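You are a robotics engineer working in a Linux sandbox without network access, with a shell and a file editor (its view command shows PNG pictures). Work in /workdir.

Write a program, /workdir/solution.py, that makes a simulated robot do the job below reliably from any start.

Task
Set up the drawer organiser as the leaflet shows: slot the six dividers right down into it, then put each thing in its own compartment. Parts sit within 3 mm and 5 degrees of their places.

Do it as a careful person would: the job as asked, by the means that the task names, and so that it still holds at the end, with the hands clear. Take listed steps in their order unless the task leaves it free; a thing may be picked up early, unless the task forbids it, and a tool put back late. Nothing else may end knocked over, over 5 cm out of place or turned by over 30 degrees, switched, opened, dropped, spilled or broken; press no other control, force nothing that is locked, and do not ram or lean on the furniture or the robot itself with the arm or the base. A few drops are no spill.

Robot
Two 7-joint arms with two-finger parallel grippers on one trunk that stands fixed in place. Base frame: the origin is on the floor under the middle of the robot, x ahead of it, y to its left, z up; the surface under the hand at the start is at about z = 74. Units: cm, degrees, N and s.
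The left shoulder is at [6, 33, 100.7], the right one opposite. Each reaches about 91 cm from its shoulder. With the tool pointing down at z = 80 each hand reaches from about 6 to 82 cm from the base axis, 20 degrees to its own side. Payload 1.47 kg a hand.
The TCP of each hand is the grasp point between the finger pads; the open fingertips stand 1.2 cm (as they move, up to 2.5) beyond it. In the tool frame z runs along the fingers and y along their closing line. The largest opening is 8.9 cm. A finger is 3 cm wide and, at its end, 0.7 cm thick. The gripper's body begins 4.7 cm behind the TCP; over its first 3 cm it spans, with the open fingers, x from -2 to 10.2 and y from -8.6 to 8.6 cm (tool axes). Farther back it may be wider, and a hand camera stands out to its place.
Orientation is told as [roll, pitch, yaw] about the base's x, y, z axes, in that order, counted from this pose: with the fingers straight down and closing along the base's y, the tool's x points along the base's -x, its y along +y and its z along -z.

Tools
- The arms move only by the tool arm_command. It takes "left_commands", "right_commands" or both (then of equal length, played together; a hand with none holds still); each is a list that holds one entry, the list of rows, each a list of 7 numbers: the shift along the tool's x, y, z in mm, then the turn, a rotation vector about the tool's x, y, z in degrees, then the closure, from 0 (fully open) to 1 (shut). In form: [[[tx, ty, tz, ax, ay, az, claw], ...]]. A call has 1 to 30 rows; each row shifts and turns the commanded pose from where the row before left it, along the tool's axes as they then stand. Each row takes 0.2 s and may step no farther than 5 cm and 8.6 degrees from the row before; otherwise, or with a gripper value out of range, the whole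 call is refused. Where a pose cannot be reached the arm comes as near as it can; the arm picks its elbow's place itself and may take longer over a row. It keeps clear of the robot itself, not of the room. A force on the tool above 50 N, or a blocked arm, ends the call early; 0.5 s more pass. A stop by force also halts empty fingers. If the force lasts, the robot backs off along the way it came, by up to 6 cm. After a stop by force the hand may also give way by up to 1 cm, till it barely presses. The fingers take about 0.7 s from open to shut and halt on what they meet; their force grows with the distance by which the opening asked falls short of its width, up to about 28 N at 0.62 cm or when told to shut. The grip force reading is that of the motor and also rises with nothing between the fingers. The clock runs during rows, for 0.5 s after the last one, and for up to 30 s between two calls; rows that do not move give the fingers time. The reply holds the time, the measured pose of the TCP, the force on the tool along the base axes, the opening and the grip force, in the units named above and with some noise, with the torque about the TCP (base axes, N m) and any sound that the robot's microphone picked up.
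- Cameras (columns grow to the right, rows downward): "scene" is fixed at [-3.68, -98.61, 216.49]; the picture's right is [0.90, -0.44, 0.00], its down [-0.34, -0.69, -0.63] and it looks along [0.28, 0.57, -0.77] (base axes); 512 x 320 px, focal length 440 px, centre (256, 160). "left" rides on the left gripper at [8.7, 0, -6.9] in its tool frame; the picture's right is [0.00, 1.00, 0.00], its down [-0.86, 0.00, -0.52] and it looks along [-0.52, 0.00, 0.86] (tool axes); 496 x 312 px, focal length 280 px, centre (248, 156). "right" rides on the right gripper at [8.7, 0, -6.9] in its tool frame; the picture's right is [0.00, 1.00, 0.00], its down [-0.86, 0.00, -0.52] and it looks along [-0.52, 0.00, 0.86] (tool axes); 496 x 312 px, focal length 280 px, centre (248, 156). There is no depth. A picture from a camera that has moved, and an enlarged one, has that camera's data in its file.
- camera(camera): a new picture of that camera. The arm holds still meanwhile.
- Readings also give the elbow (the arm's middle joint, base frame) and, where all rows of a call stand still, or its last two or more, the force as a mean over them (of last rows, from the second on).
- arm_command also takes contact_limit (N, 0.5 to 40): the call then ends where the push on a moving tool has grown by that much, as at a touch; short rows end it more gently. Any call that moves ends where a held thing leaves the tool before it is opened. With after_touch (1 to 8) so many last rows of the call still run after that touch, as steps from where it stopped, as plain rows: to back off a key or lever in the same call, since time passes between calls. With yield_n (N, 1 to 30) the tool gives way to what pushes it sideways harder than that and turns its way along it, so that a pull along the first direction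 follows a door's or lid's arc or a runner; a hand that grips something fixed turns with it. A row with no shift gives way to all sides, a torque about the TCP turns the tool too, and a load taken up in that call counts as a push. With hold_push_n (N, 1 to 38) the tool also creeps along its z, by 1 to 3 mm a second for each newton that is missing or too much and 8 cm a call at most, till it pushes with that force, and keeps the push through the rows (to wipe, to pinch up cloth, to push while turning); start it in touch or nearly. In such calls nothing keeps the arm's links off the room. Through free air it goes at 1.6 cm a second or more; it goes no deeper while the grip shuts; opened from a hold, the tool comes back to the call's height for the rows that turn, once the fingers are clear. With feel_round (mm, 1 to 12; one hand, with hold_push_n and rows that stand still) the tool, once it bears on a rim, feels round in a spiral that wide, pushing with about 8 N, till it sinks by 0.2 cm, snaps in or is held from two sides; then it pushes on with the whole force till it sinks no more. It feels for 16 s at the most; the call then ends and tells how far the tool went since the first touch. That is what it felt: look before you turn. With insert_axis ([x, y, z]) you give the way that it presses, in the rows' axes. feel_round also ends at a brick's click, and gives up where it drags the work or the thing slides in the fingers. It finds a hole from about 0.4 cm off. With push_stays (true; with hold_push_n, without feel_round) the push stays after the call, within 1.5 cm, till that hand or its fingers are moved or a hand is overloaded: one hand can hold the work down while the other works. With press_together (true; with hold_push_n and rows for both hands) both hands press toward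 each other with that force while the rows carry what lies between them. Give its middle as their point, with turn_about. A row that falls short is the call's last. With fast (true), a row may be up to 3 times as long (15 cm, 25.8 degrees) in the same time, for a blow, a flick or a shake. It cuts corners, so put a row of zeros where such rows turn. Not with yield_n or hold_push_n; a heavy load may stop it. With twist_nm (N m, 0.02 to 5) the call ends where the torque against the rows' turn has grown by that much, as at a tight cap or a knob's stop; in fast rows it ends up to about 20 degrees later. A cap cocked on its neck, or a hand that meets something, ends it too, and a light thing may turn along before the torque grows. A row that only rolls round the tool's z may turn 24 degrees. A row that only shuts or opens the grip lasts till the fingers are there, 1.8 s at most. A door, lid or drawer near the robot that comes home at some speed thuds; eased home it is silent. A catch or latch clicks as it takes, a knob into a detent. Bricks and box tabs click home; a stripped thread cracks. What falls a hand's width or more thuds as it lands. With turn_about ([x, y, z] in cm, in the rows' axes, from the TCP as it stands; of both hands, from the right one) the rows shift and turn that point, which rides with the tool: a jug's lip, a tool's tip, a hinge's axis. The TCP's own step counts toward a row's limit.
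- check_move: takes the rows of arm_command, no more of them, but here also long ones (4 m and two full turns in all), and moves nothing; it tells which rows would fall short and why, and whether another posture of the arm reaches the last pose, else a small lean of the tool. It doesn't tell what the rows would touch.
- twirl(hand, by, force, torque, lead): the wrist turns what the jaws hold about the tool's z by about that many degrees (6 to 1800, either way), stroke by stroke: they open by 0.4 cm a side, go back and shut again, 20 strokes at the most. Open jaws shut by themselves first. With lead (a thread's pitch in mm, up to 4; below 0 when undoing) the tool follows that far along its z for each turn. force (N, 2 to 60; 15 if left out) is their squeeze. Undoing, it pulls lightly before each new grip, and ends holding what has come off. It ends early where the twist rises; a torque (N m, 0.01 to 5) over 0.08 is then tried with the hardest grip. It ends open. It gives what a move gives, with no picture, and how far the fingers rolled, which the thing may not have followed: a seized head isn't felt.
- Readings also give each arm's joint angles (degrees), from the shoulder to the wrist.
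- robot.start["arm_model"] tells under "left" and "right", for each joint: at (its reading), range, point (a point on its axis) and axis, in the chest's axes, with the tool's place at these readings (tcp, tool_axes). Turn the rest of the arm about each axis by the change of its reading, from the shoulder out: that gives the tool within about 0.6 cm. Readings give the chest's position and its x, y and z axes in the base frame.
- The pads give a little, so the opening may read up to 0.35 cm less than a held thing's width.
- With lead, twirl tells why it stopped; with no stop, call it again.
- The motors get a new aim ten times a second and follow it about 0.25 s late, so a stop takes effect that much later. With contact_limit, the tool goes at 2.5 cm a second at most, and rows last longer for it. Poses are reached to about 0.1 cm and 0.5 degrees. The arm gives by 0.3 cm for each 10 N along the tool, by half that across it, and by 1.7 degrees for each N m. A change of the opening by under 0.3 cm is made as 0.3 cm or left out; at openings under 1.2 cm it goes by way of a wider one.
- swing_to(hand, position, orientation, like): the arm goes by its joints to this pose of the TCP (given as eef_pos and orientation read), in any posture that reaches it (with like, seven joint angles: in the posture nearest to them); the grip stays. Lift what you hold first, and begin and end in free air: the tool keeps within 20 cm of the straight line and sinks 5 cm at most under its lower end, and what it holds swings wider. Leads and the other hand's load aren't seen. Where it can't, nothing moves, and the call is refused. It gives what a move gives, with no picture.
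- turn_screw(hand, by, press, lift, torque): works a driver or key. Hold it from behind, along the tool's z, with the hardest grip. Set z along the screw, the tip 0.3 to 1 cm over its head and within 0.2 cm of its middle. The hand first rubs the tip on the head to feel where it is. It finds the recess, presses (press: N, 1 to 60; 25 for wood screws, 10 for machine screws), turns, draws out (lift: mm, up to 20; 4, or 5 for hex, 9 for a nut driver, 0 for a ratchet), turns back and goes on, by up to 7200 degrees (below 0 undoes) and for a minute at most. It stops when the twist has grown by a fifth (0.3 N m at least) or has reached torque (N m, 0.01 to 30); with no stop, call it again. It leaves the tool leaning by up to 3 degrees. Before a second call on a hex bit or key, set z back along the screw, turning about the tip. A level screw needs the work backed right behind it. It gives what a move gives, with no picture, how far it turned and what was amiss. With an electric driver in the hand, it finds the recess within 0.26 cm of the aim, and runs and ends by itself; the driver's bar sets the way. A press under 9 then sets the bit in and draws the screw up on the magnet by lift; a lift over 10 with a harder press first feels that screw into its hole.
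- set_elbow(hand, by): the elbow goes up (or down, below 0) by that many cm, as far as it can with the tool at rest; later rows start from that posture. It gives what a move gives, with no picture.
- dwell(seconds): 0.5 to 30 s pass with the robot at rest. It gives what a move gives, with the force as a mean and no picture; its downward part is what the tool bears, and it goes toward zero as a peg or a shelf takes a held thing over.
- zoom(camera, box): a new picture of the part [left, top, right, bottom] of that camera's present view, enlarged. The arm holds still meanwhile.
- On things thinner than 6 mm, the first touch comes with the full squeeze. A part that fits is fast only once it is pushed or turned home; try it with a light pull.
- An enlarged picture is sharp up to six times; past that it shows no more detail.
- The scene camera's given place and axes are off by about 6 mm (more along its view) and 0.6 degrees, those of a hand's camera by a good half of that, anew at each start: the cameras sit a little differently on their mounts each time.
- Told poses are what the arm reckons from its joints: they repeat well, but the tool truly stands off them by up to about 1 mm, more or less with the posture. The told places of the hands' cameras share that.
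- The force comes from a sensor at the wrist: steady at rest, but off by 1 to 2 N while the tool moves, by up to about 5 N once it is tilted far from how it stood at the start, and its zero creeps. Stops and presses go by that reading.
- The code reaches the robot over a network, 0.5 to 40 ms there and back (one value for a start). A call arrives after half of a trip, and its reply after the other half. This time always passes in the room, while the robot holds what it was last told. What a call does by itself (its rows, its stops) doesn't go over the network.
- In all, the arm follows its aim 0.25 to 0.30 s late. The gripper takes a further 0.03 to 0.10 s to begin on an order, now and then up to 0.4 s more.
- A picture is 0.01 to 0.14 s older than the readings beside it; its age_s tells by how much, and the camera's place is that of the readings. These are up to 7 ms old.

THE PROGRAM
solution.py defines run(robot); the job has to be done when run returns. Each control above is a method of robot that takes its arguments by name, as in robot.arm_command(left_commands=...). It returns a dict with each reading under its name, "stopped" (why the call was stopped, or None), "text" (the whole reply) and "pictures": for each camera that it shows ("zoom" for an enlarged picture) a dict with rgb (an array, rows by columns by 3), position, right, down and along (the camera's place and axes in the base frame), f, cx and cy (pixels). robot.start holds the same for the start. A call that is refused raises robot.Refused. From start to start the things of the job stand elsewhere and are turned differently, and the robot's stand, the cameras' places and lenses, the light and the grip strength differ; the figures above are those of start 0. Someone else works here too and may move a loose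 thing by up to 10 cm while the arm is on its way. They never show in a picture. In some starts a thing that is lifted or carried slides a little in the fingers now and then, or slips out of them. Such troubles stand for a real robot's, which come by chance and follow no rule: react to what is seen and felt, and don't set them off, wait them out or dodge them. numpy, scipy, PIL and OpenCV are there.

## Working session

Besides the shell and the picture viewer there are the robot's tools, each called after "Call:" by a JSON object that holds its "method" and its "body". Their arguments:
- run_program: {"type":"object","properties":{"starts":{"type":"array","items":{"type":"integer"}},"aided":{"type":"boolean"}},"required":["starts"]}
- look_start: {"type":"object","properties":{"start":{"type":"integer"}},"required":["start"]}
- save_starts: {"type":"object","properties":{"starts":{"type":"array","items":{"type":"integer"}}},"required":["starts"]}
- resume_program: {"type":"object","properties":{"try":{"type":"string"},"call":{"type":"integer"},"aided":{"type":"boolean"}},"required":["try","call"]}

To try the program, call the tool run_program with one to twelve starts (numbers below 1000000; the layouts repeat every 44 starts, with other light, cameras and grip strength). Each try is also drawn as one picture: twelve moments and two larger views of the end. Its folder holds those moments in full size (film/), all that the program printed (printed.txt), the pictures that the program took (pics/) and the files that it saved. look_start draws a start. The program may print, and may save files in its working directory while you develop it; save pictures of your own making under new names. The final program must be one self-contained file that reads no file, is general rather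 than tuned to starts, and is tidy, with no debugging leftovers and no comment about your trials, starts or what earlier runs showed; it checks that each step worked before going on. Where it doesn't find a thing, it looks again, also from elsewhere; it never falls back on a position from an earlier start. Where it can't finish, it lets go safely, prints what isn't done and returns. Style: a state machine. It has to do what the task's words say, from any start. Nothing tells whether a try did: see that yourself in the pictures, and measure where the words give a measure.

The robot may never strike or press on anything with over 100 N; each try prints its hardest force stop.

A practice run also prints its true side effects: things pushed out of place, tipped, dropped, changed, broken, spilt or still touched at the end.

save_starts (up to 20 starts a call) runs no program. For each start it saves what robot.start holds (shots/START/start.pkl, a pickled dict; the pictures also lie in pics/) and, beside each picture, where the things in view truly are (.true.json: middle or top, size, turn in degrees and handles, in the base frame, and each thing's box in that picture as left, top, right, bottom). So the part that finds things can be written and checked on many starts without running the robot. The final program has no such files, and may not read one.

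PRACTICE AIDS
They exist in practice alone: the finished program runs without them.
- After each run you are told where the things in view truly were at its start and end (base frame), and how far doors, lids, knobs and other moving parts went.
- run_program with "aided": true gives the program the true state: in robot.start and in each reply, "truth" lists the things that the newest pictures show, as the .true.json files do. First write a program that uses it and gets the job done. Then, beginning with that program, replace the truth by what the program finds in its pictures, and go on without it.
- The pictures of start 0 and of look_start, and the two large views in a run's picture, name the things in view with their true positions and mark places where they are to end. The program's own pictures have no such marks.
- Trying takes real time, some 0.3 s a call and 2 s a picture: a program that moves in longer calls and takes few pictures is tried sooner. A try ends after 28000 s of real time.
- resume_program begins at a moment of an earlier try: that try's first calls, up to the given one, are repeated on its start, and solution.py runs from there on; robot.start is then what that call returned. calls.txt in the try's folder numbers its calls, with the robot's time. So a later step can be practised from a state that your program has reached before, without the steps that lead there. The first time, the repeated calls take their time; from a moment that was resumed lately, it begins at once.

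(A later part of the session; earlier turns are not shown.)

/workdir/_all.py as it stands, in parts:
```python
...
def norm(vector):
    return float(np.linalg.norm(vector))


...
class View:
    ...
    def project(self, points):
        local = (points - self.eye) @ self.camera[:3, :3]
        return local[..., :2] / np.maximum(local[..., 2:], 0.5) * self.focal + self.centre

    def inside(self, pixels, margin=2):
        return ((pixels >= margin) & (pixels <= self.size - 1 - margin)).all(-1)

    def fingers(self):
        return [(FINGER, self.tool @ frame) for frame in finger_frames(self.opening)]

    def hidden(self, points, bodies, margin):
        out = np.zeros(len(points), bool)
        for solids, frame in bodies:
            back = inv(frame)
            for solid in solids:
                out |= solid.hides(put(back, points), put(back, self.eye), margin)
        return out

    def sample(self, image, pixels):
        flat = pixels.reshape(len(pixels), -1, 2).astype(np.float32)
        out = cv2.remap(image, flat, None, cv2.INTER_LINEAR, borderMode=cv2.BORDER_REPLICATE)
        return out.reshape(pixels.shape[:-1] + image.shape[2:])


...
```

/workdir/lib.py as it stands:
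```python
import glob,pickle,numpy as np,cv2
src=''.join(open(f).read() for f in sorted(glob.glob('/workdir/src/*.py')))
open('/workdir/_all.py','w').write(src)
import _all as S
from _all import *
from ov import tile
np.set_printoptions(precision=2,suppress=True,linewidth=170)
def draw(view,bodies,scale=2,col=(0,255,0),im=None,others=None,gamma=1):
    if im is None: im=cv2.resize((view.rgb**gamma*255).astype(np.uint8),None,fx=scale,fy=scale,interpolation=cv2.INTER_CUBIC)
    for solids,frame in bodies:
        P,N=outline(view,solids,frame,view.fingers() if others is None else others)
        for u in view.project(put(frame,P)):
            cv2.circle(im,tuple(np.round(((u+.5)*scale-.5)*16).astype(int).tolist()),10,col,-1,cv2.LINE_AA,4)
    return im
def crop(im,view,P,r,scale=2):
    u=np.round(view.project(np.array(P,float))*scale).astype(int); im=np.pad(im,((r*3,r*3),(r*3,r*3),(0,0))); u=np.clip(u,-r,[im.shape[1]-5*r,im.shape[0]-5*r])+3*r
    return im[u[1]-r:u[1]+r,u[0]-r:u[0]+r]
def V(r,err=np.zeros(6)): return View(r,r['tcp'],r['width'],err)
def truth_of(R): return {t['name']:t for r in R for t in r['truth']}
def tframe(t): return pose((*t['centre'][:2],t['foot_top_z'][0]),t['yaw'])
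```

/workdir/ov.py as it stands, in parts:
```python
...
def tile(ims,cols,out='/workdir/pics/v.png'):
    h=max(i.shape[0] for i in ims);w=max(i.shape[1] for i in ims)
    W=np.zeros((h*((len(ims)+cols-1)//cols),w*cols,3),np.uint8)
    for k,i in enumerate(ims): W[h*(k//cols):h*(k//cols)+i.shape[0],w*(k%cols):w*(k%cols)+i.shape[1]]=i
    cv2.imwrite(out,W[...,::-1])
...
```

```bash
cd /workdir && cat src/a_head.py src/b_shapes.py src/c_kinds.py src/d_vision.py src/e_calib.py
```

```text
"""Set up the drawer organiser as its leaflet shows: six dividers, then fourteen things.

Units are cm, degrees and N. A pose is a 4x4 matrix. Every part is known by its shape; the hand
cameras find it by its colour and outline, and the same outline fit tells how it lies in the fingers
and how it sits in the organiser. A state machine takes the parts in the leaflet's order.
"""
import itertools
from dataclasses import dataclass, field

import cv2
import numpy as np
from scipy.ndimage import gaussian_filter1d
from scipy.optimize import least_squares
from scipy.spatial import ConvexHull
from scipy.spatial.transform import Rotation


# ---------------------------------------------------------------- poses

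def pose(at=(0, 0, 0), yaw=0.0, pitch=0.0, roll=0.0):
    out = np.eye(4)
    out[:3, :3] = Rotation.from_euler('xyz', [roll, pitch, yaw], degrees=True).as_matrix()
    out[:3, 3] = at
    return out


def twist(six):
    """The pose of a shift (first three numbers) and a rotation vector (last three)."""
    out = pose(six[:3])
    out[:3, :3] = Rotation.from_rotvec(six[3:6], degrees=True).as_matrix()
    return out


def inv(frame):
    return np.linalg.inv(frame)


def put(frame, points):
    return np.asarray(points, float) @ frame[:3, :3].T + frame[:3, 3]


def yaw_of(frame):
    return float(np.degrees(np.arctan2(frame[1, 0], frame[0, 0])))


def tilt_of(frame):
    return float(np.degrees(np.arccos(np.clip(frame[2, 2], -1, 1))))


def wrap(angle, period=360.0):
    return (angle + period / 2) % period - period / 2


def heading(angle):
    return np.array([np.cos(np.radians(angle)), np.sin(np.radians(angle)), 0.0])


def norm(vector):
    return float(np.linalg.norm(vector))


UP = np.array([0.0, 0.0, 1.0])
FINGERS_DOWN = np.diag([-1.0, 1.0, -1.0, 1.0])


# ---------------------------------------------------------------- shapes

def ring(a, b, z, corner=0.0):
    """A rectangle with half sizes a and b and round corners (a circle where corner = a = b)."""
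    steps = 1 if corner <= 0 else 4 if corner < 0.7 else 13
    turns = np.concatenate([np.linspace(q, q + 1, steps) for q in range(4)]) * np.pi / 2
    signs = np.repeat([[1, 1], [-1, 1], [-1, -1], [1, -1]], steps, axis=0)
    flat = signs * [a - corner, b - corner] + corner * np.column_stack([np.cos(turns), np.sin(turns)])
    return np.column_stack([flat, np.full(len(flat), z)])


class Solid:
    """A convex body; a flat one stands for the edges of a face that looks up."""

    def __init__(self, points, flat=False):
        self.points, self.flat = np.asarray(points, float), flat
        self.planes = np.zeros((0, 4))
        if not flat:
            ways = np.array([way for way in itertools.product((-1, 0, 1), repeat=3) if any(way)], float)
            ways = np.vstack([ways, [heading(22.5 + 45 * k) for k in range(8)]])
            ways /= np.linalg.norm(ways, axis=1, keepdims=True)
            self.planes = np.column_stack([ways, -(self.points @ ways.T).max(0)])

    def moved(self, frame):
        return Solid(put(frame, self.points), self.flat)

    def hides(self, points, eye, margin):
        """Which of the points the body, grown by the margin, hides from the eye."""
        if self.flat:
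            return np.zeros(len(points), bool)
        room = margin - points @ self.planes[:, :3].T - self.planes[:, 3]
        rate = (eye - points) @ self.planes[:, :3].T
        cross = room / np.where(np.abs(rate) < 1e-9, 1e-9, rate)
        enter = np.where(rate <= -1e-9, cross, 0).max(1)
        return np.maximum(enter, 0) < np.where(rate > -1e-9, cross, 1).min(1)


def block(length, width, low, high, corner=0.0, bevel=0.0):
    rings = []
    for angle in np.radians([0, 30, 60, 90] if bevel else [0]):
        inset, rise = bevel * (1 - np.cos(angle)), bevel * (1 - np.sin(angle))
        for z in (low + rise, high - rise):
            rings.append(ring(length / 2 - inset, width / 2 - inset, z, max(corner, bevel) - inset))
    return Solid(np.vstack(rings))


def turned(*profile):
    """A body of revolution from (diameter, height) pairs."""
    return Solid(np.vstack([ring(d / 2, d / 2, z, d / 2) for d, z in profile]))


def face(length, width, z, corner=0.0, x=0.0):
    return Solid(ring(length / 2, width / 2, z, corner) + [x, 0, 0], flat=True)


def disc(diameter, z):
    return face(diameter, diameter, z, diameter / 2)


OPEN = 8.88
ON_EDGE = pose(roll=90)
FINGER = [block(2.8, 3.6, -0.2, 0.0, 0.25).moved(pose((0, 0, -1.93)) @ ON_EDGE),
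          block(3.0, 3.8, -0.7, -0.2, 0.3).moved(pose((0, 0, -1.9)) @ ON_EDGE),
          block(1.5, 3.0, -1.25, -0.7, 0.4).moved(pose((0, 0, -2.35)) @ ON_EDGE),
          block(2.4, 4.0, -1.8, 0.0).moved(pose((0, 0, -5.7)) @ ON_EDGE)]


def tip_of(opening):
    """How far the fingertips stand beyond the TCP: the fingers swing on 5.5 cm links."""
    return float(np.sqrt(5.5 ** 2 - (opening / 2 - 0.895) ** 2) - 3.005)


def finger_frames(opening):
    return [pose((0, side * opening / 2, tip_of(opening)), yaw=90 - 90 * side) for side in (1, -1)]


# ---------------------------------------------------------------- the parts

@dataclass(eq=False)
class Kind:
    name: str
    solids: list

ORGANISER = Kind('organiser', [block(30, 20, 0, 3.6, 0.1, 0.1)])

# ---------------------------------------------------------------- seeing

CAMERA_TILT = 31.14
CAMERA_MOUNT = pose((8.676, 0, -6.928), pitch=-CAMERA_TILT) @ pose(yaw=90)
STEP = 0.5


class View:
    """A hand camera's picture with the tool's pose and the error of the camera's mount."""

    def __init__(self, picture, tcp, opening, mount_error):
        self.rgb = np.asarray(picture['rgb'], np.float32)[..., :3] / 255
        self.lab = cv2.cvtColor(self.rgb, cv2.COLOR_RGB2Lab)
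        self.size = np.array(self.rgb.shape[1::-1])
        self.focal, self.centre = picture['f'], np.array([picture['cx'], picture['cy']]) - 0.5
        axes = Rotation.from_matrix(np.column_stack([picture['right'], picture['down'], picture['along']]))
        self.tool = pose(tcp)
        self.tool[:3, :3] = axes.as_matrix() @ CAMERA_MOUNT[:3, :3].T
        self.opening = opening
        self.mount(mount_error)

    def mount(self, error):
        self.camera = self.tool @ twist(error) @ CAMERA_MOUNT
        self.eye = self.camera[:3, 3]

    def project(self, points):
        local = (points - self.eye) @ self.camera[:3, :3]
        return local[..., :2] / np.maximum(local[..., 2:], 0.5) * self.focal + self.centre

    def inside(self, pixels, margin=2):
        return ((pixels >= margin) & (pixels <= self.size - 1 - margin)).all(-1)

    def fingers(self):
        return [(FINGER, self.tool @ frame) for frame in finger_frames(self.opening)]

    def hidden(self, points, bodies, margin):
        out = np.zeros(len(points), bool)
        for solids, frame in bodies:
            back = inv(frame)
            for solid in solids:
                out |= solid.hides(put(back, points), put(back, self.eye), margin)
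        return out

    def sample(self, image, pixels):
        flat = pixels.reshape(len(pixels), -1, 2).astype(np.float32)
        out = cv2.remap(image, flat, None, cv2.INTER_LINEAR, borderMode=cv2.BORDER_REPLICATE)
        return out.reshape(pixels.shape[:-1] + image.shape[2:])


def outline(view, solids, frame, others):
    """Points of a shape (in its own frame) that show as edges, with their outward normals in the picture."""
    eye = put(inv(frame), view.eye)
    found, normals = [np.zeros((0, 3))], [np.zeros((0, 2))]
    for solid in solids:
        if solid.flat and eye[2] < solid.points[0, 2] + 0.5:
            continue
        world = put(frame, solid.points)
        depth = (world - view.eye) @ view.camera[:3, 2]
        if depth.min() < 1:
            continue
        pixels = view.project(world)
        first = cv2.convexHull(pixels.astype(np.float32), returnPoints=False).ravel()
        second = np.roll(first, -1)
        along = pixels[second] - pixels[first]
        length = np.maximum(np.linalg.norm(along, axis=1), 1e-6)
        ends = np.cumsum(length)
        marks = np.arange(1.0, ends[-1], np.clip(ends[-1] / 130, 2.0, 6.0))
        edge = np.searchsorted(ends, marks)
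        share = 1 - (ends[edge] - marks) / length[edge]
        a, b = first[edge], second[edge]
        share = (share / depth[b] / (share / depth[b] + (1 - share) / depth[a]))[:, None]
        points = solid.points[a] * (1 - share) + solid.points[b] * share
        keep = ~np.any([other.hides(points, eye, -0.06) for other in solids if other is not solid] + [edge < 0], axis=0)
        found.append(points[keep])
        normals.append((along[edge, ::-1] * [1, -1] / length[edge, None])[keep])
    points, normals = np.vstack(found), np.vstack(normals)
    world = put(frame, points)
    keep = view.inside(view.project(world)) & ~view.hidden(world, others, 0.12)
    return points[keep], normals[keep]


def edge_strength(view, pixels, normals, reach):
    """How sharply the colour changes across each edge, at offsets up to the reach along its normal."""
    offsets = np.arange(-reach - 2, reach + 2 + STEP / 2, STEP)
    line = pixels[:, None] + normals[:, None] * offsets[:, None]
    beside = (normals[:, ::-1] * [1, -1])[:, None, None] * np.array([-1.2, 0, 1.2])[:, None]
    colours = view.sample(view.lab, line[:, :, None] + beside).mean(2)
    slope = gaussian_filter1d(colours, 0.8 / STEP, axis=1, order=1) / STEP
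    trim = int(2 / STEP)
    return np.linalg.norm(slope, axis=2)[:, trim:-trim]


def nearest_edges(view, pixels, normals, reach):
    """The offset of the best edge near each point, and a weight from 0 (none) to 1 (clear)."""
    strength = edge_strength(view, pixels, normals, reach)
    offsets = np.linspace(-reach, reach, strength.shape[1])[1:-1]
    before, here, after = strength[:, :-2], strength[:, 1:-1], strength[:, 2:]
    weight = np.where((here >= before) & (here > after), here ** 2 / (here ** 2 + 1.5 ** 2), 0)
    best = (weight * np.sqrt(here) * np.exp(-2 * (offsets / reach) ** 2)).argmax(1)
    before, here, after, weight = (a[np.arange(len(best)), best] for a in (before, here, after, weight))
    fine = 0.5 * (before - after) / np.minimum(before - 2 * here + after, -1e-6)
    return offsets[best] + STEP * np.clip(fine, -0.5, 0.5), weight


@dataclass
class Fit:
    frame: np.ndarray
    support: float = 0.0
    points: int = 0
    doubt: np.ndarray = field(default_factory=lambda: np.full(6, np.inf))

    def good(self, support=0.55):
        return self.points >= 30 and self.support >= support


def best_cell(strengths, slopes, spans, reach):
    """Try a grid of changes of pose and give the one that lays the outline on the most edges."""
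    swing = np.percentile(np.abs(slopes), 85, axis=0) * spans
    ways = np.argsort(-swing)[:3]
    pitch = max(1.0, (np.prod(2 * swing[ways] + 1) / 25000) ** (1 / 3))
    counts = 2 * np.round(swing[ways] / pitch).astype(int) + 1
    grid = np.array(list(itertools.product(*[np.linspace(-1, 1, n) * (n > 1) for n in counts])))
    score = gaussian_filter1d(strengths / (strengths + 4), 0.5 * pitch / STEP, axis=1)
    score -= 0.5 * gaussian_filter1d(score, 4 * pitch / STEP, axis=1)
    total = np.zeros(len(grid))
    moves = (grid * spans[ways]).astype(np.float32)
    for row, slope in zip(score, slopes[:, ways].astype(np.float32)):
        total += row.take(((moves @ slope + reach) / STEP + 0.5).astype(int), mode='clip')
    change = np.zeros(6)
    change[ways] = moves[(total * (1 - 0.04 * (grid ** 2).sum(1))).argmax()]
    return change


def fit(views, solids, frame, spans, others=(), pivot=None):
    """Lay a shape's outline on the pictures' edges.

    The spans tell how far it may shift and turn along each axis of the pivot (its own frame if none).
    """
    spans = np.asarray(spans, float)
    free = np.flatnonzero(spans)
    pivot = frame if pivot is None else pivot
    local = inv(pivot) @ frame
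    change, result = np.zeros(6), Fit(frame)
    for reach in (None, 3.0, 2.5, 2.0, 2.0):
        frame = pivot @ twist(change) @ local
        seen = []
        for view in views:
            points, normals = outline(view, solids, frame, [*others, *view.fingers()])
            if len(points):
                pixels = view.project(put(frame, points))
                slopes = np.zeros((len(points), 6))
                for way in free:
                    nudged = pivot @ twist(change + 0.01 * np.eye(6)[way]) @ local
                    slopes[:, way] = ((view.project(put(nudged, points)) - pixels) * normals).sum(1) / 0.01
                seen.append((view, pixels, normals, slopes))
        if sum(len(item[1]) for item in seen) < 12:
            return Fit(frame)
        slopes = np.vstack([item[3] for item in seen])
        if reach is None:
            reach = float(np.ceil(min(np.percentile(np.abs(slopes) @ spans, 90), 90))) + 2
            change = best_cell(np.vstack([edge_strength(*item[:3], reach) for item in seen]), slopes, spans, reach)
            continue
        offsets, clear = np.hstack([nearest_edges(*item[:3], reach) for item in seen])
        slopes, step, pull = slopes[:, free], np.zeros(len(free)), 1 / spans[free] ** 2
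        for _ in range(5):
            weights = clear / (1 + ((offsets - slopes @ step) / (0.3 * reach)) ** 2) ** 2
            normal = slopes.T @ (slopes * weights[:, None]) + np.diag(pull)
            step = np.linalg.solve(normal, slopes.T @ (weights * offsets) - pull * change[free])
        change[free] += step
        doubt = np.zeros(6)
        doubt[free] = np.sqrt(np.diag(np.linalg.inv(normal)))
        support = float(np.mean(clear * np.exp(-((offsets - slopes @ step) / 1.3) ** 4)))
        result = Fit(pivot @ twist(change) @ local, support, len(offsets), doubt)
    return result


def calibrate(views, box):
    """The error of a camera's mount and the organiser's pose, from the fingers and the organiser's outline.

    The unknowns: the mount (6), the organiser (4), how far blur moves each kind of edge (2), and
    for each view how far the tool stands off its told place (3).
    """
    spread = np.r_[[0.4] * 3, [0.5] * 3, 3, 3, 0.3, 5, 0.4, 0.4, [0.04] * 3 * len(views)]
    x = np.zeros(len(spread))

    def bodies(x, k):
        shifted = pose(x[12 + 3 * k:15 + 3 * k]) @ box @ pose(x[6:9], yaw=x[9])
        return [(ORGANISER.solids, shifted), *views[k].fingers()]

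    def residuals(x):
        out = []
        for view in views:
            view.mount(x[:6])
        frames = [bodies(x, k) for k in range(len(views))]
        for k, body, points, normals, pixels, weights in matches:
            gap = ((pixels - views[k].project(put(frames[k][body][1], points))) * normals).sum(1) - x[10 + (body > 0)]
            out.append(weights * np.sign(gap) * np.sqrt(np.log1p((gap / soft) ** 2)))
        return np.concatenate([*out, x / spread])

    hand = [solid.moved(frame) for frame in finger_frames(views[0].opening) for solid in FINGER[:2]]
    x[:3] = -(inv(views[0].tool) @ fit_fingers(views, hand))[:3, 3]
    for view in views:
        view.mount(x[:6])
    box = fit(views, ORGANISER.solids, box, (1.5, 1.5, 0, 0, 0, 3)).frame
    for reach in (7.0, 5.0, 3.0, 2.0, 2.0):
        matches, soft = [], 0.25 * reach
        for k, view in enumerate(views):
            for body, (solids, frame) in enumerate(bodies(x, k)):
                points, normals = outline(view, solids, frame, [] if body else view.fingers())
                keep = (points[:, 2] > -1.5) & (np.abs(points[:, 1]) < 0.75) if body else points[:, 2] > 2
                if keep.any():
                    pixels = view.project(put(frame, points[keep]))
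                    offsets, clear = nearest_edges(view, pixels, normals[keep], reach)
                    weights = np.sqrt(clear) * (0.4 if body else 0.8)
                    matches.append((k, body, points[keep], normals[keep], pixels + normals[keep] * offsets[:, None], weights))
        x = least_squares(residuals, x, x_scale=spread, max_nfev=6).x
        gaps = residuals(x)[:-len(x)]
    weights = np.concatenate([match[5] for match in matches])
    support = float(np.mean((weights > 0.3) & (np.abs(gaps) < 1.2 * weights)))
    global DBG; DBG = (x, matches)
    return x[:6], Fit(box @ pose(x[6:9], yaw=x[9]), support, len(gaps))


def fit_fingers(views, hand):
    """Where the fingers seem to be before the camera's mount is known, as a pose of the first view's tool."""
    shifts = []
    for view in views:
        opening, view.opening = view.opening, -2.0
        shifts.append((inv(view.tool) @ fit([view], hand, view.tool, (0.9, 0.9, 0.9, 0, 0, 0)).frame)[:3, 3])
        view.opening = opening
    return views[0].tool @ pose(np.median(shifts, axis=0))
```

```bash
cd /workdir && cat ex_head.py tail_collect.py t_cal.py ov.py mont.py; ls runs runs/008_start0 shots/0 | head -80
```

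```text
import numpy as np, pickle
from PIL import Image
from scipy.spatial.transform import Rotation as Rot
R0=np.diag([-1.,1,-1])
def Rof(o): return Rot.from_euler('xyz',o,degrees=True).as_matrix()@R0
class X:
    def __init__(s,robot): s.robot=robot; s.last=dict(robot.start); s.v=None; s.log=open('log.txt','w')
    def pr(s,*a): print(*a,file=s.log,flush=True)
    def st(s,hand,tag=''):
        l=s.last
        s.pr(tag,hand,l['t'],l[hand+'_eef_pos'],l[hand+'_orientation'],l[hand+'_contact_force'],l[hand+'_moment'],l[hand+'_width'],l[hand+'_grasp_force'],l[hand+'_joint angles'],l['stopped'])
    def rows(s,hand,rows,**kw):
        s.last=s.robot.arm_command(**{hand+'_commands':[[list(map(float,r)) for r in rows]]},**kw); s.v=None
    def go(s,hand,p,o,claw=0,**kw):
        last=s.last
        p0=np.array(last[hand+'_eef_pos']);Ra=Rof(last[hand+'_orientation']);Rb=Rof(o)
        rv=Rot.from_matrix(Ra.T@Rb).as_rotvec(degrees=True)
        n=int(max(np.linalg.norm(np.array(p)-p0)/4,np.linalg.norm(rv)/8,1))+1
        rows=[];R=Ra
        for i in range(n):
            rows.append(list(R.T@(np.array(p)-p0)/n*10)+list(rv/n)+[claw])
            R=R@Rot.from_rotvec(rv/n,degrees=True).as_matrix()
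        rows+= [[0,0,0,0,0,0,claw]]*3
        s.rows(hand,rows,**kw); s.st(hand,f'go {np.round(p,2).tolist()} {np.round(o,1).tolist()}')
    def save(s,r,name):
        for k,v in r['pictures'].items():
            Image.fromarray(v['rgb']).save(f'{name}.png'); pickle.dump(dict(v,truth=r.get('truth'),last={a:b for a,b in s.last.items() if a!='pictures'}),open(f'{name}.pkl','wb'))
            return v
    def shot(s,hand,name): s.v=s.save(s.robot.camera(camera=hand),name)
    def aim(x,hand,cam,target,yaw,claw=0):
        d=np.array(target,float)-cam; d/=np.linalg.norm(d)
        el=np.degrees(np.arccos(-d[2]))
        if el>1: yaw=yaw+((np.degrees(np.arctan2(d[1],d[0]))-yaw+180)%360-180)
        o=[0,31.2-el,yaw]; R=Rof(o)
        x.go(hand,list(np.round(np.array(cam)-R@[8.7,0,-6.9],2)),o,claw)
    def zat(x,hand,P,mag,name):
        if x.v is None: x.v=x.robot.camera(camera=hand)['pictures'][hand]
        v=x.v
        q=np.array(P)-v['position']; u=v['cx']+v['f']*(q@v['right'])/(q@v['along']); w=v['cy']+v['f']*(q@v['down'])/(q@v['along'])
        a,b=248/mag,156/mag
        u=min(max(u,a),496-a); w=min(max(w,b),312-b)
        x.save(x.robot.zoom(camera=hand,box=[float(u-a),float(w-b),float(u+a),float(w+b)]),name)

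import pickle
class H:
    def __init__(s,robot,name): s.robot=robot; s.name=name; s.q=np.r_[robot.start[name+'_eef_pos'],0,0]; s.last=robot.start
    def go(s,q):
        q=np.array(q,float); l=s.last; n=s.name
        o=l[n+'_orientation']; T=pose(l[n+'_eef_pos'],o[2],o[1],o[0])@FINGERS_DOWN
        k=int(max(norm(q[:3]-s.q[:3])/4,norm(q[3:]-s.q[3:])/7.5))+1
        rows=[]
        for i in range(1,k+1):
            w=s.q+(q-s.q)*i/k; N=pose(w[:3],w[3],w[4])@FINGERS_DOWN; D=inv(T)@N; T=N
            rows.append([*map(float,D[:3,3]*10),*map(float,Rotation.from_matrix(D[:3,:3]).as_rotvec(degrees=True)),0])
        rows+=[[0]*7]*2
        for i in range(0,len(rows),30): s.last=s.robot.arm_command(**{n+'_commands':[rows[i:i+30]]})
        s.q=q; l=s.last
        e=norm(np.array(l[n+'_eef_pos'])-q[:3])
        print(n,np.round(q,1),round(e,2),l[n+'_joint angles'],l['stopped'],file=LOG)
    def reach(s,q):
        T=pose(q[:3],q[3],q[4])@FINGERS_DOWN; c=put(T,[0,0,-24.7]); d=np.array([6,33 if s.name=='left' else -33,100.7])-c
        a=d@T[:3,2]; return np.hypot(a,np.sqrt(d@d-a*a)-7.6)
    def look(s,tag,cam,yaw,el,zoom=None):
        cam=np.array(cam,float)
        while True:
            T=pose((0,0,0),yaw,31.14-el)@FINGERS_DOWN; q=np.r_[cam-put(T,[8.676,0,-6.928]),yaw,31.14-el]
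            if s.reach(q)<63: break
            d=np.array([6,33 if s.name=='left' else -33,100.7])-cam; cam+=d/norm(d)*[1,1,0]
        s.go(q); r=s.robot.camera(camera=s.name)
        REC.append(dict(r['pictures'][s.name],tag=tag,hand=s.name,tcp=s.last[s.name+'_eef_pos'],width=s.last[s.name+'_width'],truth=r['truth']))
def run(robot):
    global REC,LOG
    REC=[]; LOG=open('log.txt','w')
    L,R=H(robot,'left'),H(robot,'right')
    T={t['name']:t for t in robot.start['truth']}
    C=np.array(T['drawer organiser']['centre']); C[2]=77.6
    R.go([32,-45,105,-90,0]); L.go([40,30,105,90,0])
    L.look('over',[54,18,118],180,5)
    L.look('cal',C+[2,0,24],180,11); L.look('cal',C+[0,9,20],270,28); L.look('cal',C+[0,-9,20],90,28); L.look('cal',C+[0,0,32],90,5); L.look('cal',C+[-7,0,22],25,25)
    L.look('back',C+[14,10,28],90,10)
    L.look('back',C+[21,6,28],180,8)
    D=np.array(T['cross divider']['centre']); D[2]=77.4
    L.look('rack',D+[4,3,30],180,12); L.look('rackc',D+[12.2,0,19],180,31.14); L.look('rackl',D+[17.5,9.6,23],180,31.14)
    L.go([32,48,105,90,0])
    R.look('over',[54,-20,118],-180,5)
    R.look('cal',C+[2,0,24],-180,11); R.look('cal',C+[0,-9,20],-270,28); R.look('cal',C+[0,9,20],-90,28); R.look('cal',C+[0,0,32],-90,5);R.look('cal',C+[-7,0,22],-10,25)
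    R.look('tray',C+[-4,-31,29],-20,15); R.look('tray',C+[5,-26,29],-90,12); R.look('back',C+[21,-10,28],-180,8); R.look('tray',C+[10,-31,29],-180,12)
    T={t['name']:t for r in REC for t in r['truth']}
    for n,yaw in (('hole punch',-90),('address stamp',-140),('rubber band tub',-180),('block rubber',-60)):
        if n in T: R.look('near '+n,np.array(T[n]['centre'])-heading(yaw)*8.7+[0,0,19],yaw,31.14)
    pickle.dump(REC,open('rec.pkl','wb'))
from lib import *
import time
out={}
for f in sorted(glob.glob('runs/008_*/rec.pkl')):
    R=pickle.load(open(f,'rb')); T=truth_of(R); box=tframe(T['drawer organiser'])
    for h in ('left','right'):
        vs=[V(r) for r in R if r['hand']==h and r['tag']=='cal']
        t=time.time(); e,ft=calibrate(vs,box@pose((.5,-.4,0),1)); x=S.DBG[0]
        print(f[9:16],h[0],e,ft.frame[:3,3]-box[:3,3],round(yaw_of(ft.frame),2),x[10:12],round(ft.support,2),'jit',x[12:].std().round(3),round(time.time()-t,1))
        out[f,h]=e,ft.frame
        if 'start3' in f: 
            im=draw(vs[0],vs[0].fingers(),3,others=[],gamma=.6); im=draw(vs[0],[(ORGANISER.solids,ft.frame)],3,im=im); out['im',h]=im[550:]
tile([out.pop(('im',h)) for h in ('left','right')],1)
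pickle.dump(out,open('cal008.pkl','wb'))
import numpy as np, pickle, cv2
from scipy.spatial.transform import Rotation as Rot
CL=np.array([-.102,-.082,.453,-.206,.404,-.515]); CR=np.array([.278,.276,.204,-.309,.114,-.6])
def cam(v,c):
    R=np.array([v['right'],v['down'],v['along']]).T
    return v['position']+R@c[:3], R@Rot.from_rotvec(c[3:6],degrees=True).as_matrix()
def proj(v,P,c):
    p,R=cam(v,c); q=(P-p)@R
    return q[...,:2]/q[...,2:]*v['f']+[v['cx']-.5,v['cy']-.5]
def ortho(v,c,O,A,B,ra,rb,ppc):
    a=np.arange(ra[0],ra[1],1/ppc); b=np.arange(rb[0],rb[1],1/ppc)
    P=np.array(O)+a[None,:,None]*np.array(A)+b[:,None,None]*np.array(B)
    u=proj(v,P,c).astype(np.float32)
    im=cv2.remap(v['rgb'],u[...,0],u[...,1],cv2.INTER_CUBIC)
    return im,a,b
def grid(im,a,b,step=1):
    im=im.copy()
    for t in np.arange(np.ceil(a[0]/step)*step,a[-1],step):
        k=int(round((t-a[0])/(a[1]-a[0]))); im[::4,min(k,len(a)-1)]=(0,255,255); cv2.putText(im,f'{t:g}',(k+1,10),0,.33,(255,0,255))
    for t in np.arange(np.ceil(b[0]/step)*step,b[-1],step):
        k=int(round((t-b[0])/(b[1]-b[0]))); im[min(k,len(b)-1),::4]=(0,255,255); cv2.putText(im,f'{t:g}',(1,k-1),0,.33,(255,0,255))
    return im
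def tool(v):
    R=np.array([v['right'],v['down'],v['along']]).T
    s,c=np.sin(np.radians(31.2)),np.cos(np.radians(31.2))
    M=np.array([[0,1,0],[-c,0,-s],[-s,0,c]]).T
    T=R@M.T
    return v['position']-T@[8.7,0,-6.9],T
def tile(ims,cols,out='/workdir/pics/v.png'):
    h=max(i.shape[0] for i in ims);w=max(i.shape[1] for i in ims)
    W=np.zeros((h*((len(ims)+cols-1)//cols),w*cols,3),np.uint8)
    for k,i in enumerate(ims): W[h*(k//cols):h*(k//cols)+i.shape[0],w*(k%cols):w*(k%cols)+i.shape[1]]=i
    cv2.imwrite(out,W[...,::-1])
L=lambda n:pickle.load(open(n+'.pkl','rb'))
import sys
from PIL import Image, ImageDraw
def mont(files,cols,out='/workdir/pics/v.png',scale=1.0):
    ims=[Image.open(f).convert('RGB') for f in files]
    w=max(i.width for i in ims);h=max(i.height for i in ims)
    W=Image.new('RGB',(w*cols,h*((len(ims)+cols-1)//cols)))
    for k,i in enumerate(ims):
        ImageDraw.Draw(i).text((2,2),files[k].split('/')[-1][:-4],fill=(255,0,255))
        W.paste(i,(w*(k%cols),h*(k//cols)))
    if scale!=1: W=W.resize((int(W.width*scale),int(W.height*scale)),Image.LANCZOS)
    W.save(out)
if __name__=='__main__':
    mont([f if f.endswith('.png') else f+'.png' for f in sys.argv[3:]],int(sys.argv[1]),scale=float(sys.argv[2]))
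runs:
002_start1
003_start17
004_start17
005_start17
006_start1
007_start1
008_start0
008_start11
008_start12
008_start13
008_start2
008_start3
008_start6
008_start8

runs/008_start0:
calls.txt
film
film.png
log.txt
pics
printed.txt
rec.pkl
solution.py

shots/0:
pics
start.pkl
```

View /workdir/pics/leaflet.png

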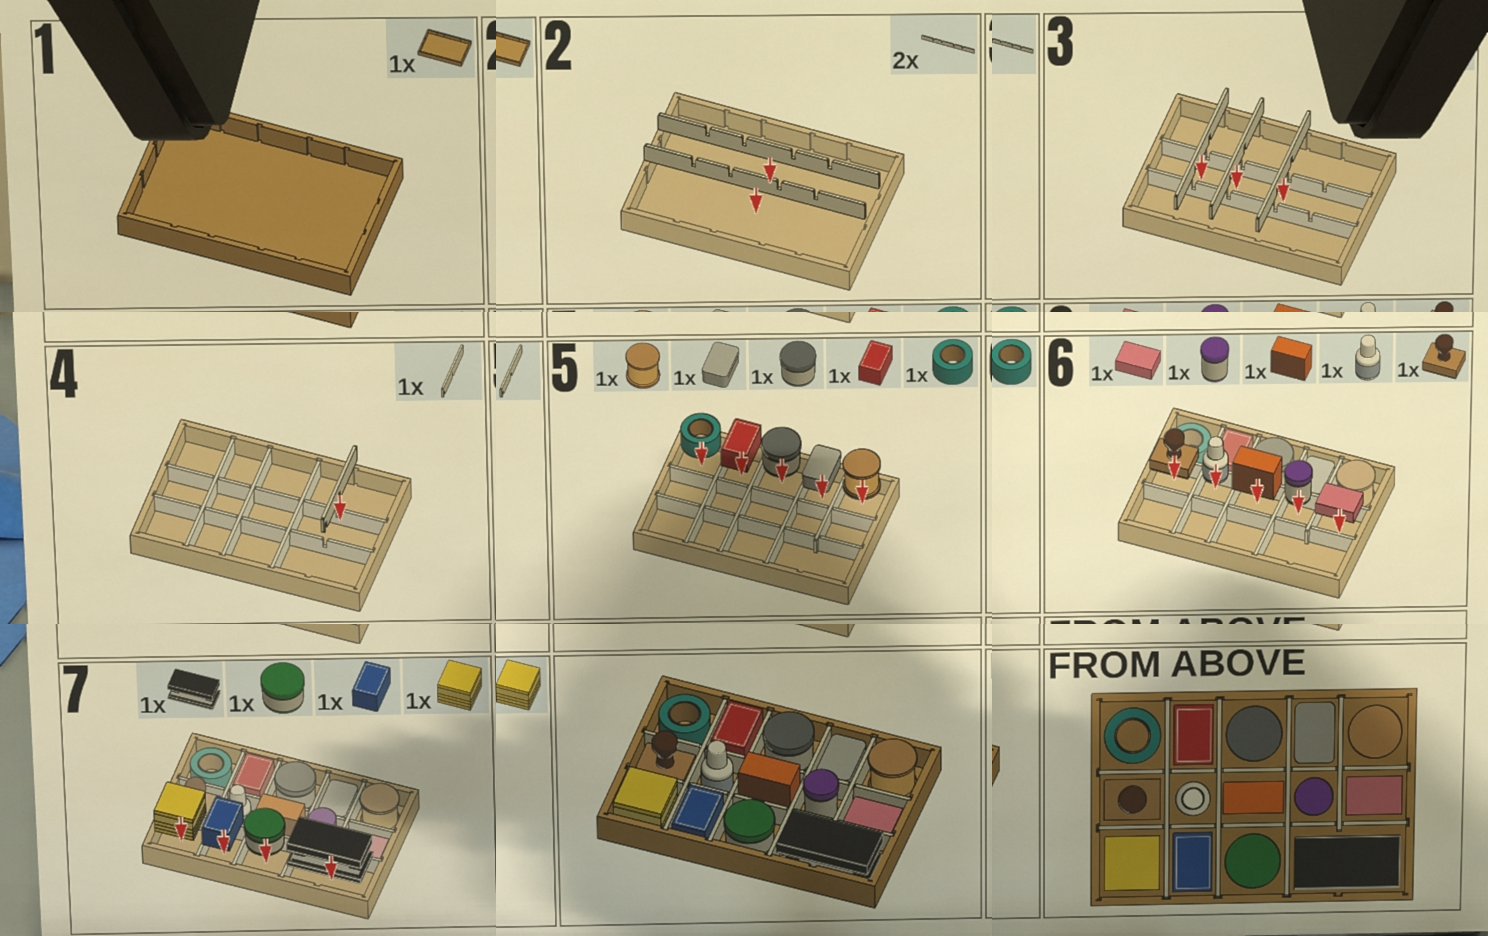

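```bash
cd /workdir && cat > t3.py <<'E'
from lib import *
import sys
R=pickle.load(open(sys.argv[1],'rb'))
ims=[]
for r in R:
    im=r['rgb'].copy(); cv2.putText(im,r['hand'][0]+' '+r['tag'],(2,12),0,.45,(255,0,255)); ims.append(im)
idx=[int(a) for a in sys.argv[2:]] or range(len(ims))
tile([ims[i] for i in idx],3)
E
python t3.py runs/008_start8/rec.pkl 0 1 2 3 6 7 8 9 10 11 17 18 19 20 21; python -c "
import pickle
R=pickle.load(open('/workdir/runs/008_start8/rec.pkl','rb'))
for t in {t['name']:t for r in R for t in r['truth']}.values(): print(t)
"
```

```text
{'name': 'drawer organiser', 'centre': [54.9, 13.4, 75.8], 'size': [30.0, 20.0, 3.6], 'yaw': -91.0, 'tilt': 0, 'foot_top_z': [74.0, 77.6]}
{'name': 'long divider', 'centre': [59.5, 45.3, 76.0], 'size': [28.9, 0.4, 2.8], 'yaw': 0.0, 'tilt': 0, 'foot_top_z': [74.6, 77.4]}
{'name': 'cross divider', 'centre': [59.5, 35.7, 76.0], 'size': [18.9, 0.4, 2.8], 'yaw': 0.0, 'tilt': 0, 'foot_top_z': [74.6, 77.4]}
{'name': 'short divider', 'centre': [59.5, 32.5, 76.0], 'size': [12.8, 0.4, 2.8], 'yaw': 0.0, 'tilt': 0, 'foot_top_z': [74.6, 77.4]}
{'name': 'memo cube', 'centre': [54.5, -20.6, 76.5], 'size': [5.1, 5.1, 4.2], 'yaw': 154.0, 'tilt': 0, 'foot_top_z': [74.4, 78.6]}
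{'name': 'staple box', 'centre': [73.0, -1.7, 76.1], 'size': [3.6, 5.6, 3.4], 'yaw': -87.0, 'tilt': 0, 'foot_top_z': [74.4, 77.8]}
{'name': 'paper clip tub', 'centre': [46.5, -30.7, 76.4], 'size': [5.2, 5.2, 4.0], 'yaw': -90.0, 'tilt': 0, 'foot_top_z': [74.4, 78.4]}
{'name': 'hole punch', 'centre': [65.0, -11.7, 76.6], 'size': [9.8, 5.0, 4.4], 'yaw': 0.0, 'tilt': 0, 'foot_top_z': [74.4, 78.8]}
{'name': 'address stamp', 'centre': [56.2, -30.7, 77.3], 'size': [5.2, 3.8, 5.8], 'yaw': -70.0, 'tilt': 0, 'foot_top_z': [74.4, 80.2]}
{'name': 'correction fluid bottle', 'centre': [73.0, 5.3, 77.7], 'size': [3.2, 3.2, 6.6], 'yaw': -90.0, 'tilt': 0, 'foot_top_z': [74.4, 81.0]}
{'name': 'battery carton', 'centre': [46.2, -21.5, 77.0], 'size': [5.6, 3.0, 5.2], 'yaw': -102.0, 'tilt': 0, 'foot_top_z': [74.4, 79.6]}
{'name': 'paste pot', 'centre': [73.0, 19.3, 77.0], 'size': [3.6, 3.6, 5.2], 'yaw': -90.0, 'tilt': 0, 'foot_top_z': [74.4, 79.6]}
{'name': 'block rubber', 'centre': [66.0, -30.3, 75.4], 'size': [5.2, 3.6, 2.0], 'yaw': -115.0, 'tilt': 0, 'foot_top_z': [74.4, 76.4]}
```

View /workdir/pics/v.png

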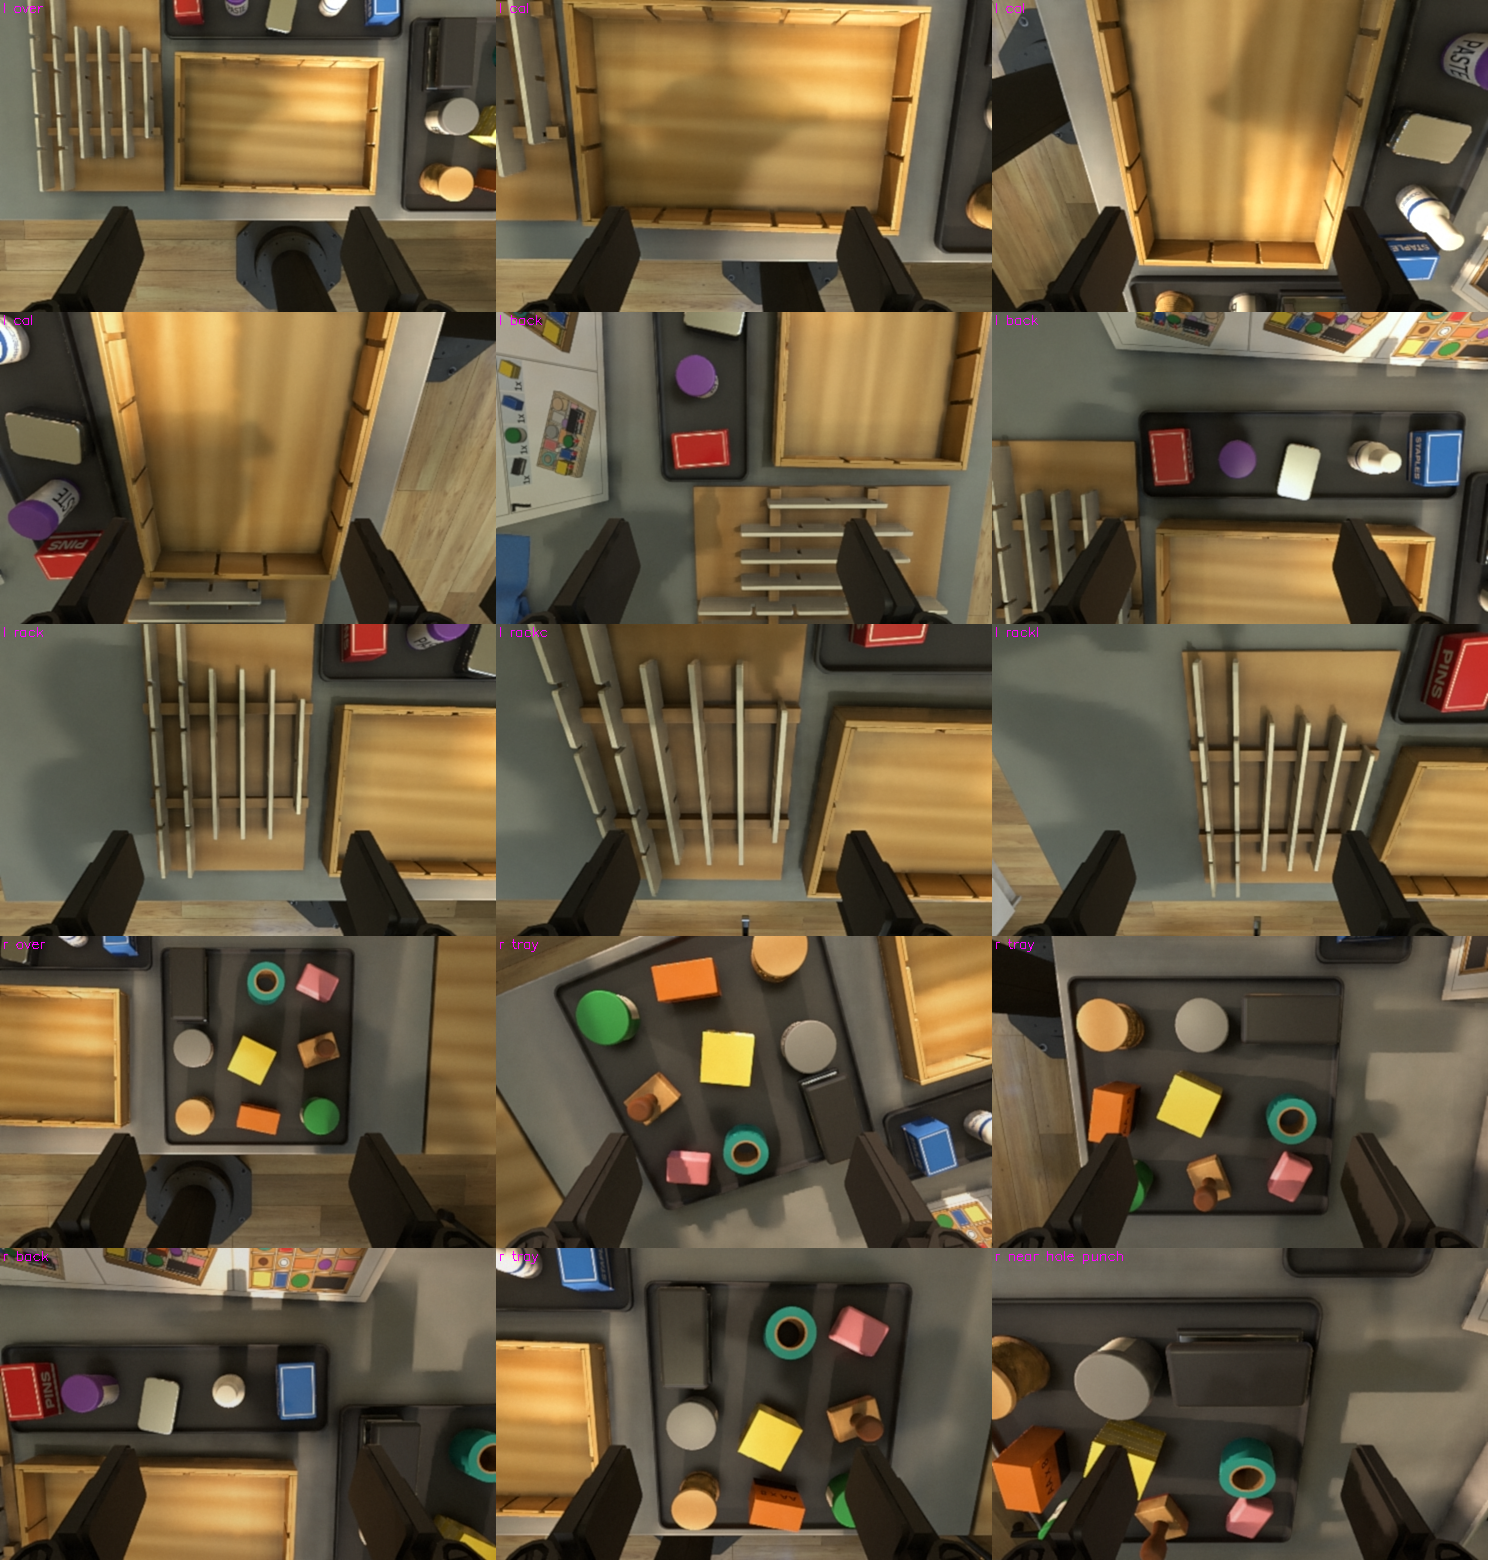

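```bash
cd /workdir && cat > t4.py <<'E'
from lib import *
ims=[]
for s in range(20):
    d=pickle.load(open(f'shots/{s}/start.pkl','rb'))
    ims.append(cv2.resize(d['pictures']['scene']['rgb'][40:240,100:420],None,fx=.95,fy=.95))
tile(ims,5)
C=pickle.load(open('cal008.pkl','rb'))
st={}
for f in sorted(glob.glob('runs/008_*/rec.pkl')):
    R=pickle.load(open(f,'rb')); T=truth_of(R)
    for r in R:
        v=V(r,C[f,r['hand']][0])
        for n,t in T.items():
            P=np.array([[*t['centre'][:2],t['foot_top_z'][1]]])
            if 'organ' in n: P[0,2]=74.4
            if 'tape' in n: P[0,0]+=2.1
            if 'long' in n: P[0,0]+=5.5
            u=v.project(P)
            if v.inside(u,8)[0] and not v.hidden(P,v.fingers(),1)[0] and (v.eye-P[0])[2]/norm(v.eye-P[0])>.75:
                st.setdefault(n,[]).append(v.sample(cv2.blur(v.rgb,(2,2)),u)[0]*255)
for n,c in st.items():
    c=np.array(c); q=np.log(c+12); ch=np.c_[q[:,0]-q[:,1],q[:,2]-q[:,1]]
    print(f'{n:24s}',len(c),np.median(c,0).round(),'rg',np.percentile(ch[:,0],[5,50,95]),'bg',np.percentile(ch[:,1],[5,50,95]),'max',np.percentile(c.max(1),[5,50,95]).round())
E
python t4.py
```

```text
drawer organiser         103 [183. 147.  81.] rg [0.16 0.2  0.25] bg [-0.61 -0.55 -0.46] max [130. 183. 248.]
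long divider             30 [182. 168. 137.] rg [0.   0.05 0.1 ] bg [-0.29 -0.21 -0.16] max [112. 182. 242.]
cross divider            29 [211. 204. 170.] rg [-0.01  0.04  0.07] bg [-0.24 -0.18 -0.12] max [168. 211. 254.]
short divider            29 [207. 198. 165.] rg [-0.    0.04  0.07] bg [-0.23 -0.19 -0.12] max [156. 207. 255.]
staple box               25 [ 60. 114. 175.] rg [-0.69 -0.53 -0.39] bg [0.34 0.41 0.45] max [131. 175. 201.]
correction fluid bottle  30 [245. 247. 219.] rg [-0.04  0.01  0.06] bg [-0.21 -0.11 -0.01] max [222. 249. 255.]
paste pot                34 [136.  78. 146.] rg [0.41 0.49 0.53] bg [0.48 0.55 0.6 ] max [ 92. 146. 167.]
memo cube                34 [245. 228.  83.] rg [0.   0.07 0.14] bg [-1.23 -0.89 -0.78] max [213. 245. 255.]
hole punch               32 [67. 64. 51.] rg [0.   0.04 0.09] bg [-0.24 -0.17 -0.12] max [46. 67. 90.]
address stamp            37 [121.  75.  44.] rg [0.28 0.36 0.5 ] bg [-0.53 -0.41 -0.28] max [ 83. 121. 134.]
battery carton           27 [243. 137.  54.] rg [0.42 0.5  0.59] bg [-1.02 -0.8  -0.74] max [199. 243. 255.]
block rubber             37 [206. 123. 117.] rg [0.41 0.46 0.55] bg [-0.09 -0.02  0.  ] max [164. 206. 255.]
washi tape roll          22 [ 61. 163. 141.] rg [-0.97 -0.84 -0.73] bg [-0.17 -0.13 -0.13] max [131. 163. 181.]
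paper clip tub           15 [ 68. 150.  70.] rg [-0.79 -0.69 -0.61] bg [-0.73 -0.67 -0.55] max [120. 150. 174.]
```

View /workdir/pics/v.png

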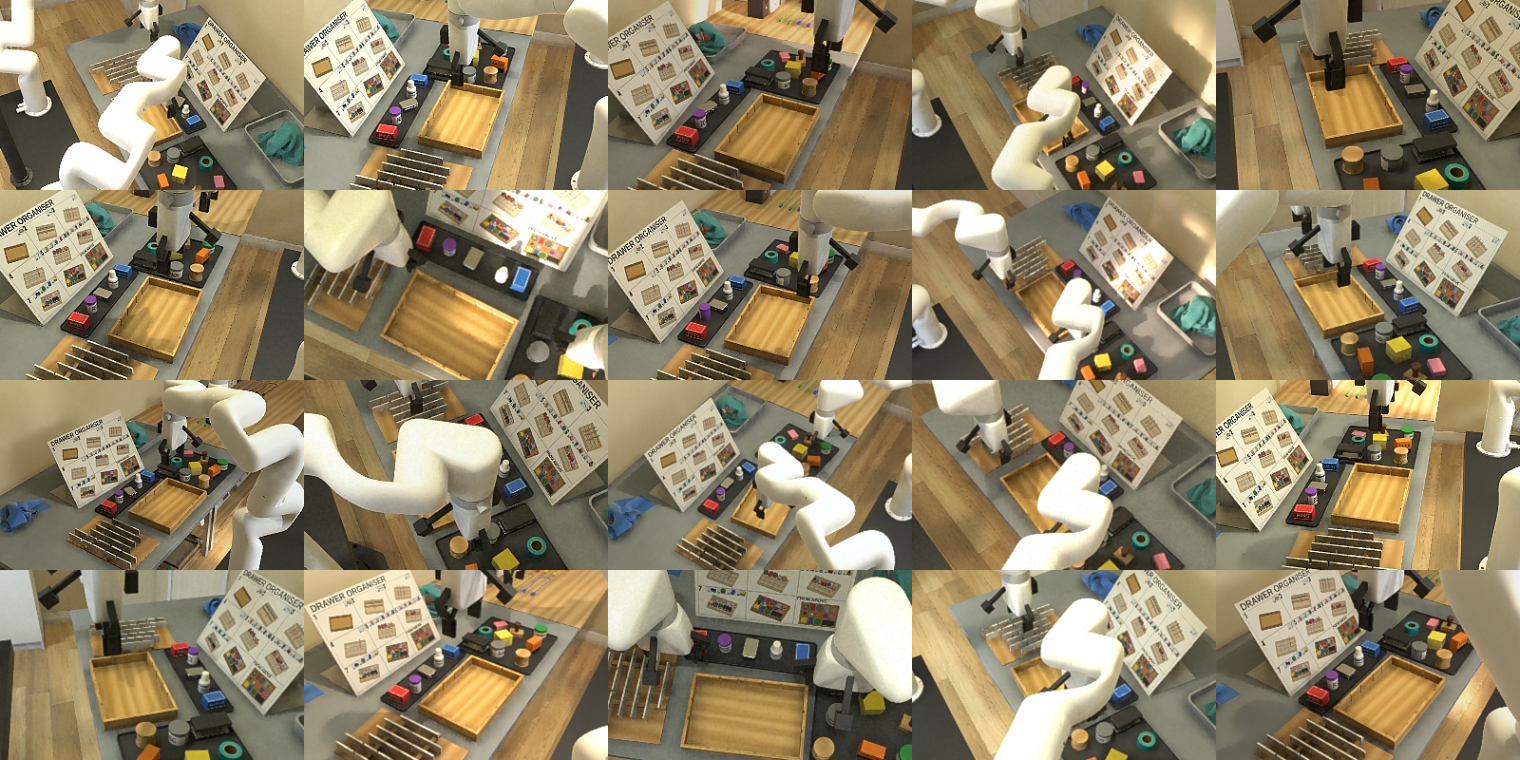

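```bash
cd /workdir && cat > t5.py <<'E'
from lib import *
C=pickle.load(open('cal008.pkl','rb'))
ims=[]
f='runs/008_start2/rec.pkl'
R=pickle.load(open(f,'rb'))
import os
for n in sorted(glob.glob('runs/007_start1/*.png')): print(os.path.basename(n),end=' ')
E
python t5.py; ls runs/007_start1/*.pkl | wc -l
```

```text
bands.png bottle20.png f0.png f0a.png f0b.png f1.png film.png pot20.png punch180.png punch270.png punch30.png punch90.png rubber180.png short.png stamp180.png stamp270.png staples.png tape.png tin.png tub270.png twine.png 20
```

```bash
cd /workdir && python mont.py 4 0.78 $(for n in bands bottle20 pot20 punch180 punch270 punch30 rubber180 short stamp180 stamp270 tape tin tub270 twine f0 f1; do echo runs/007_start1/$n.png; done)
```

```text
(no output)
```

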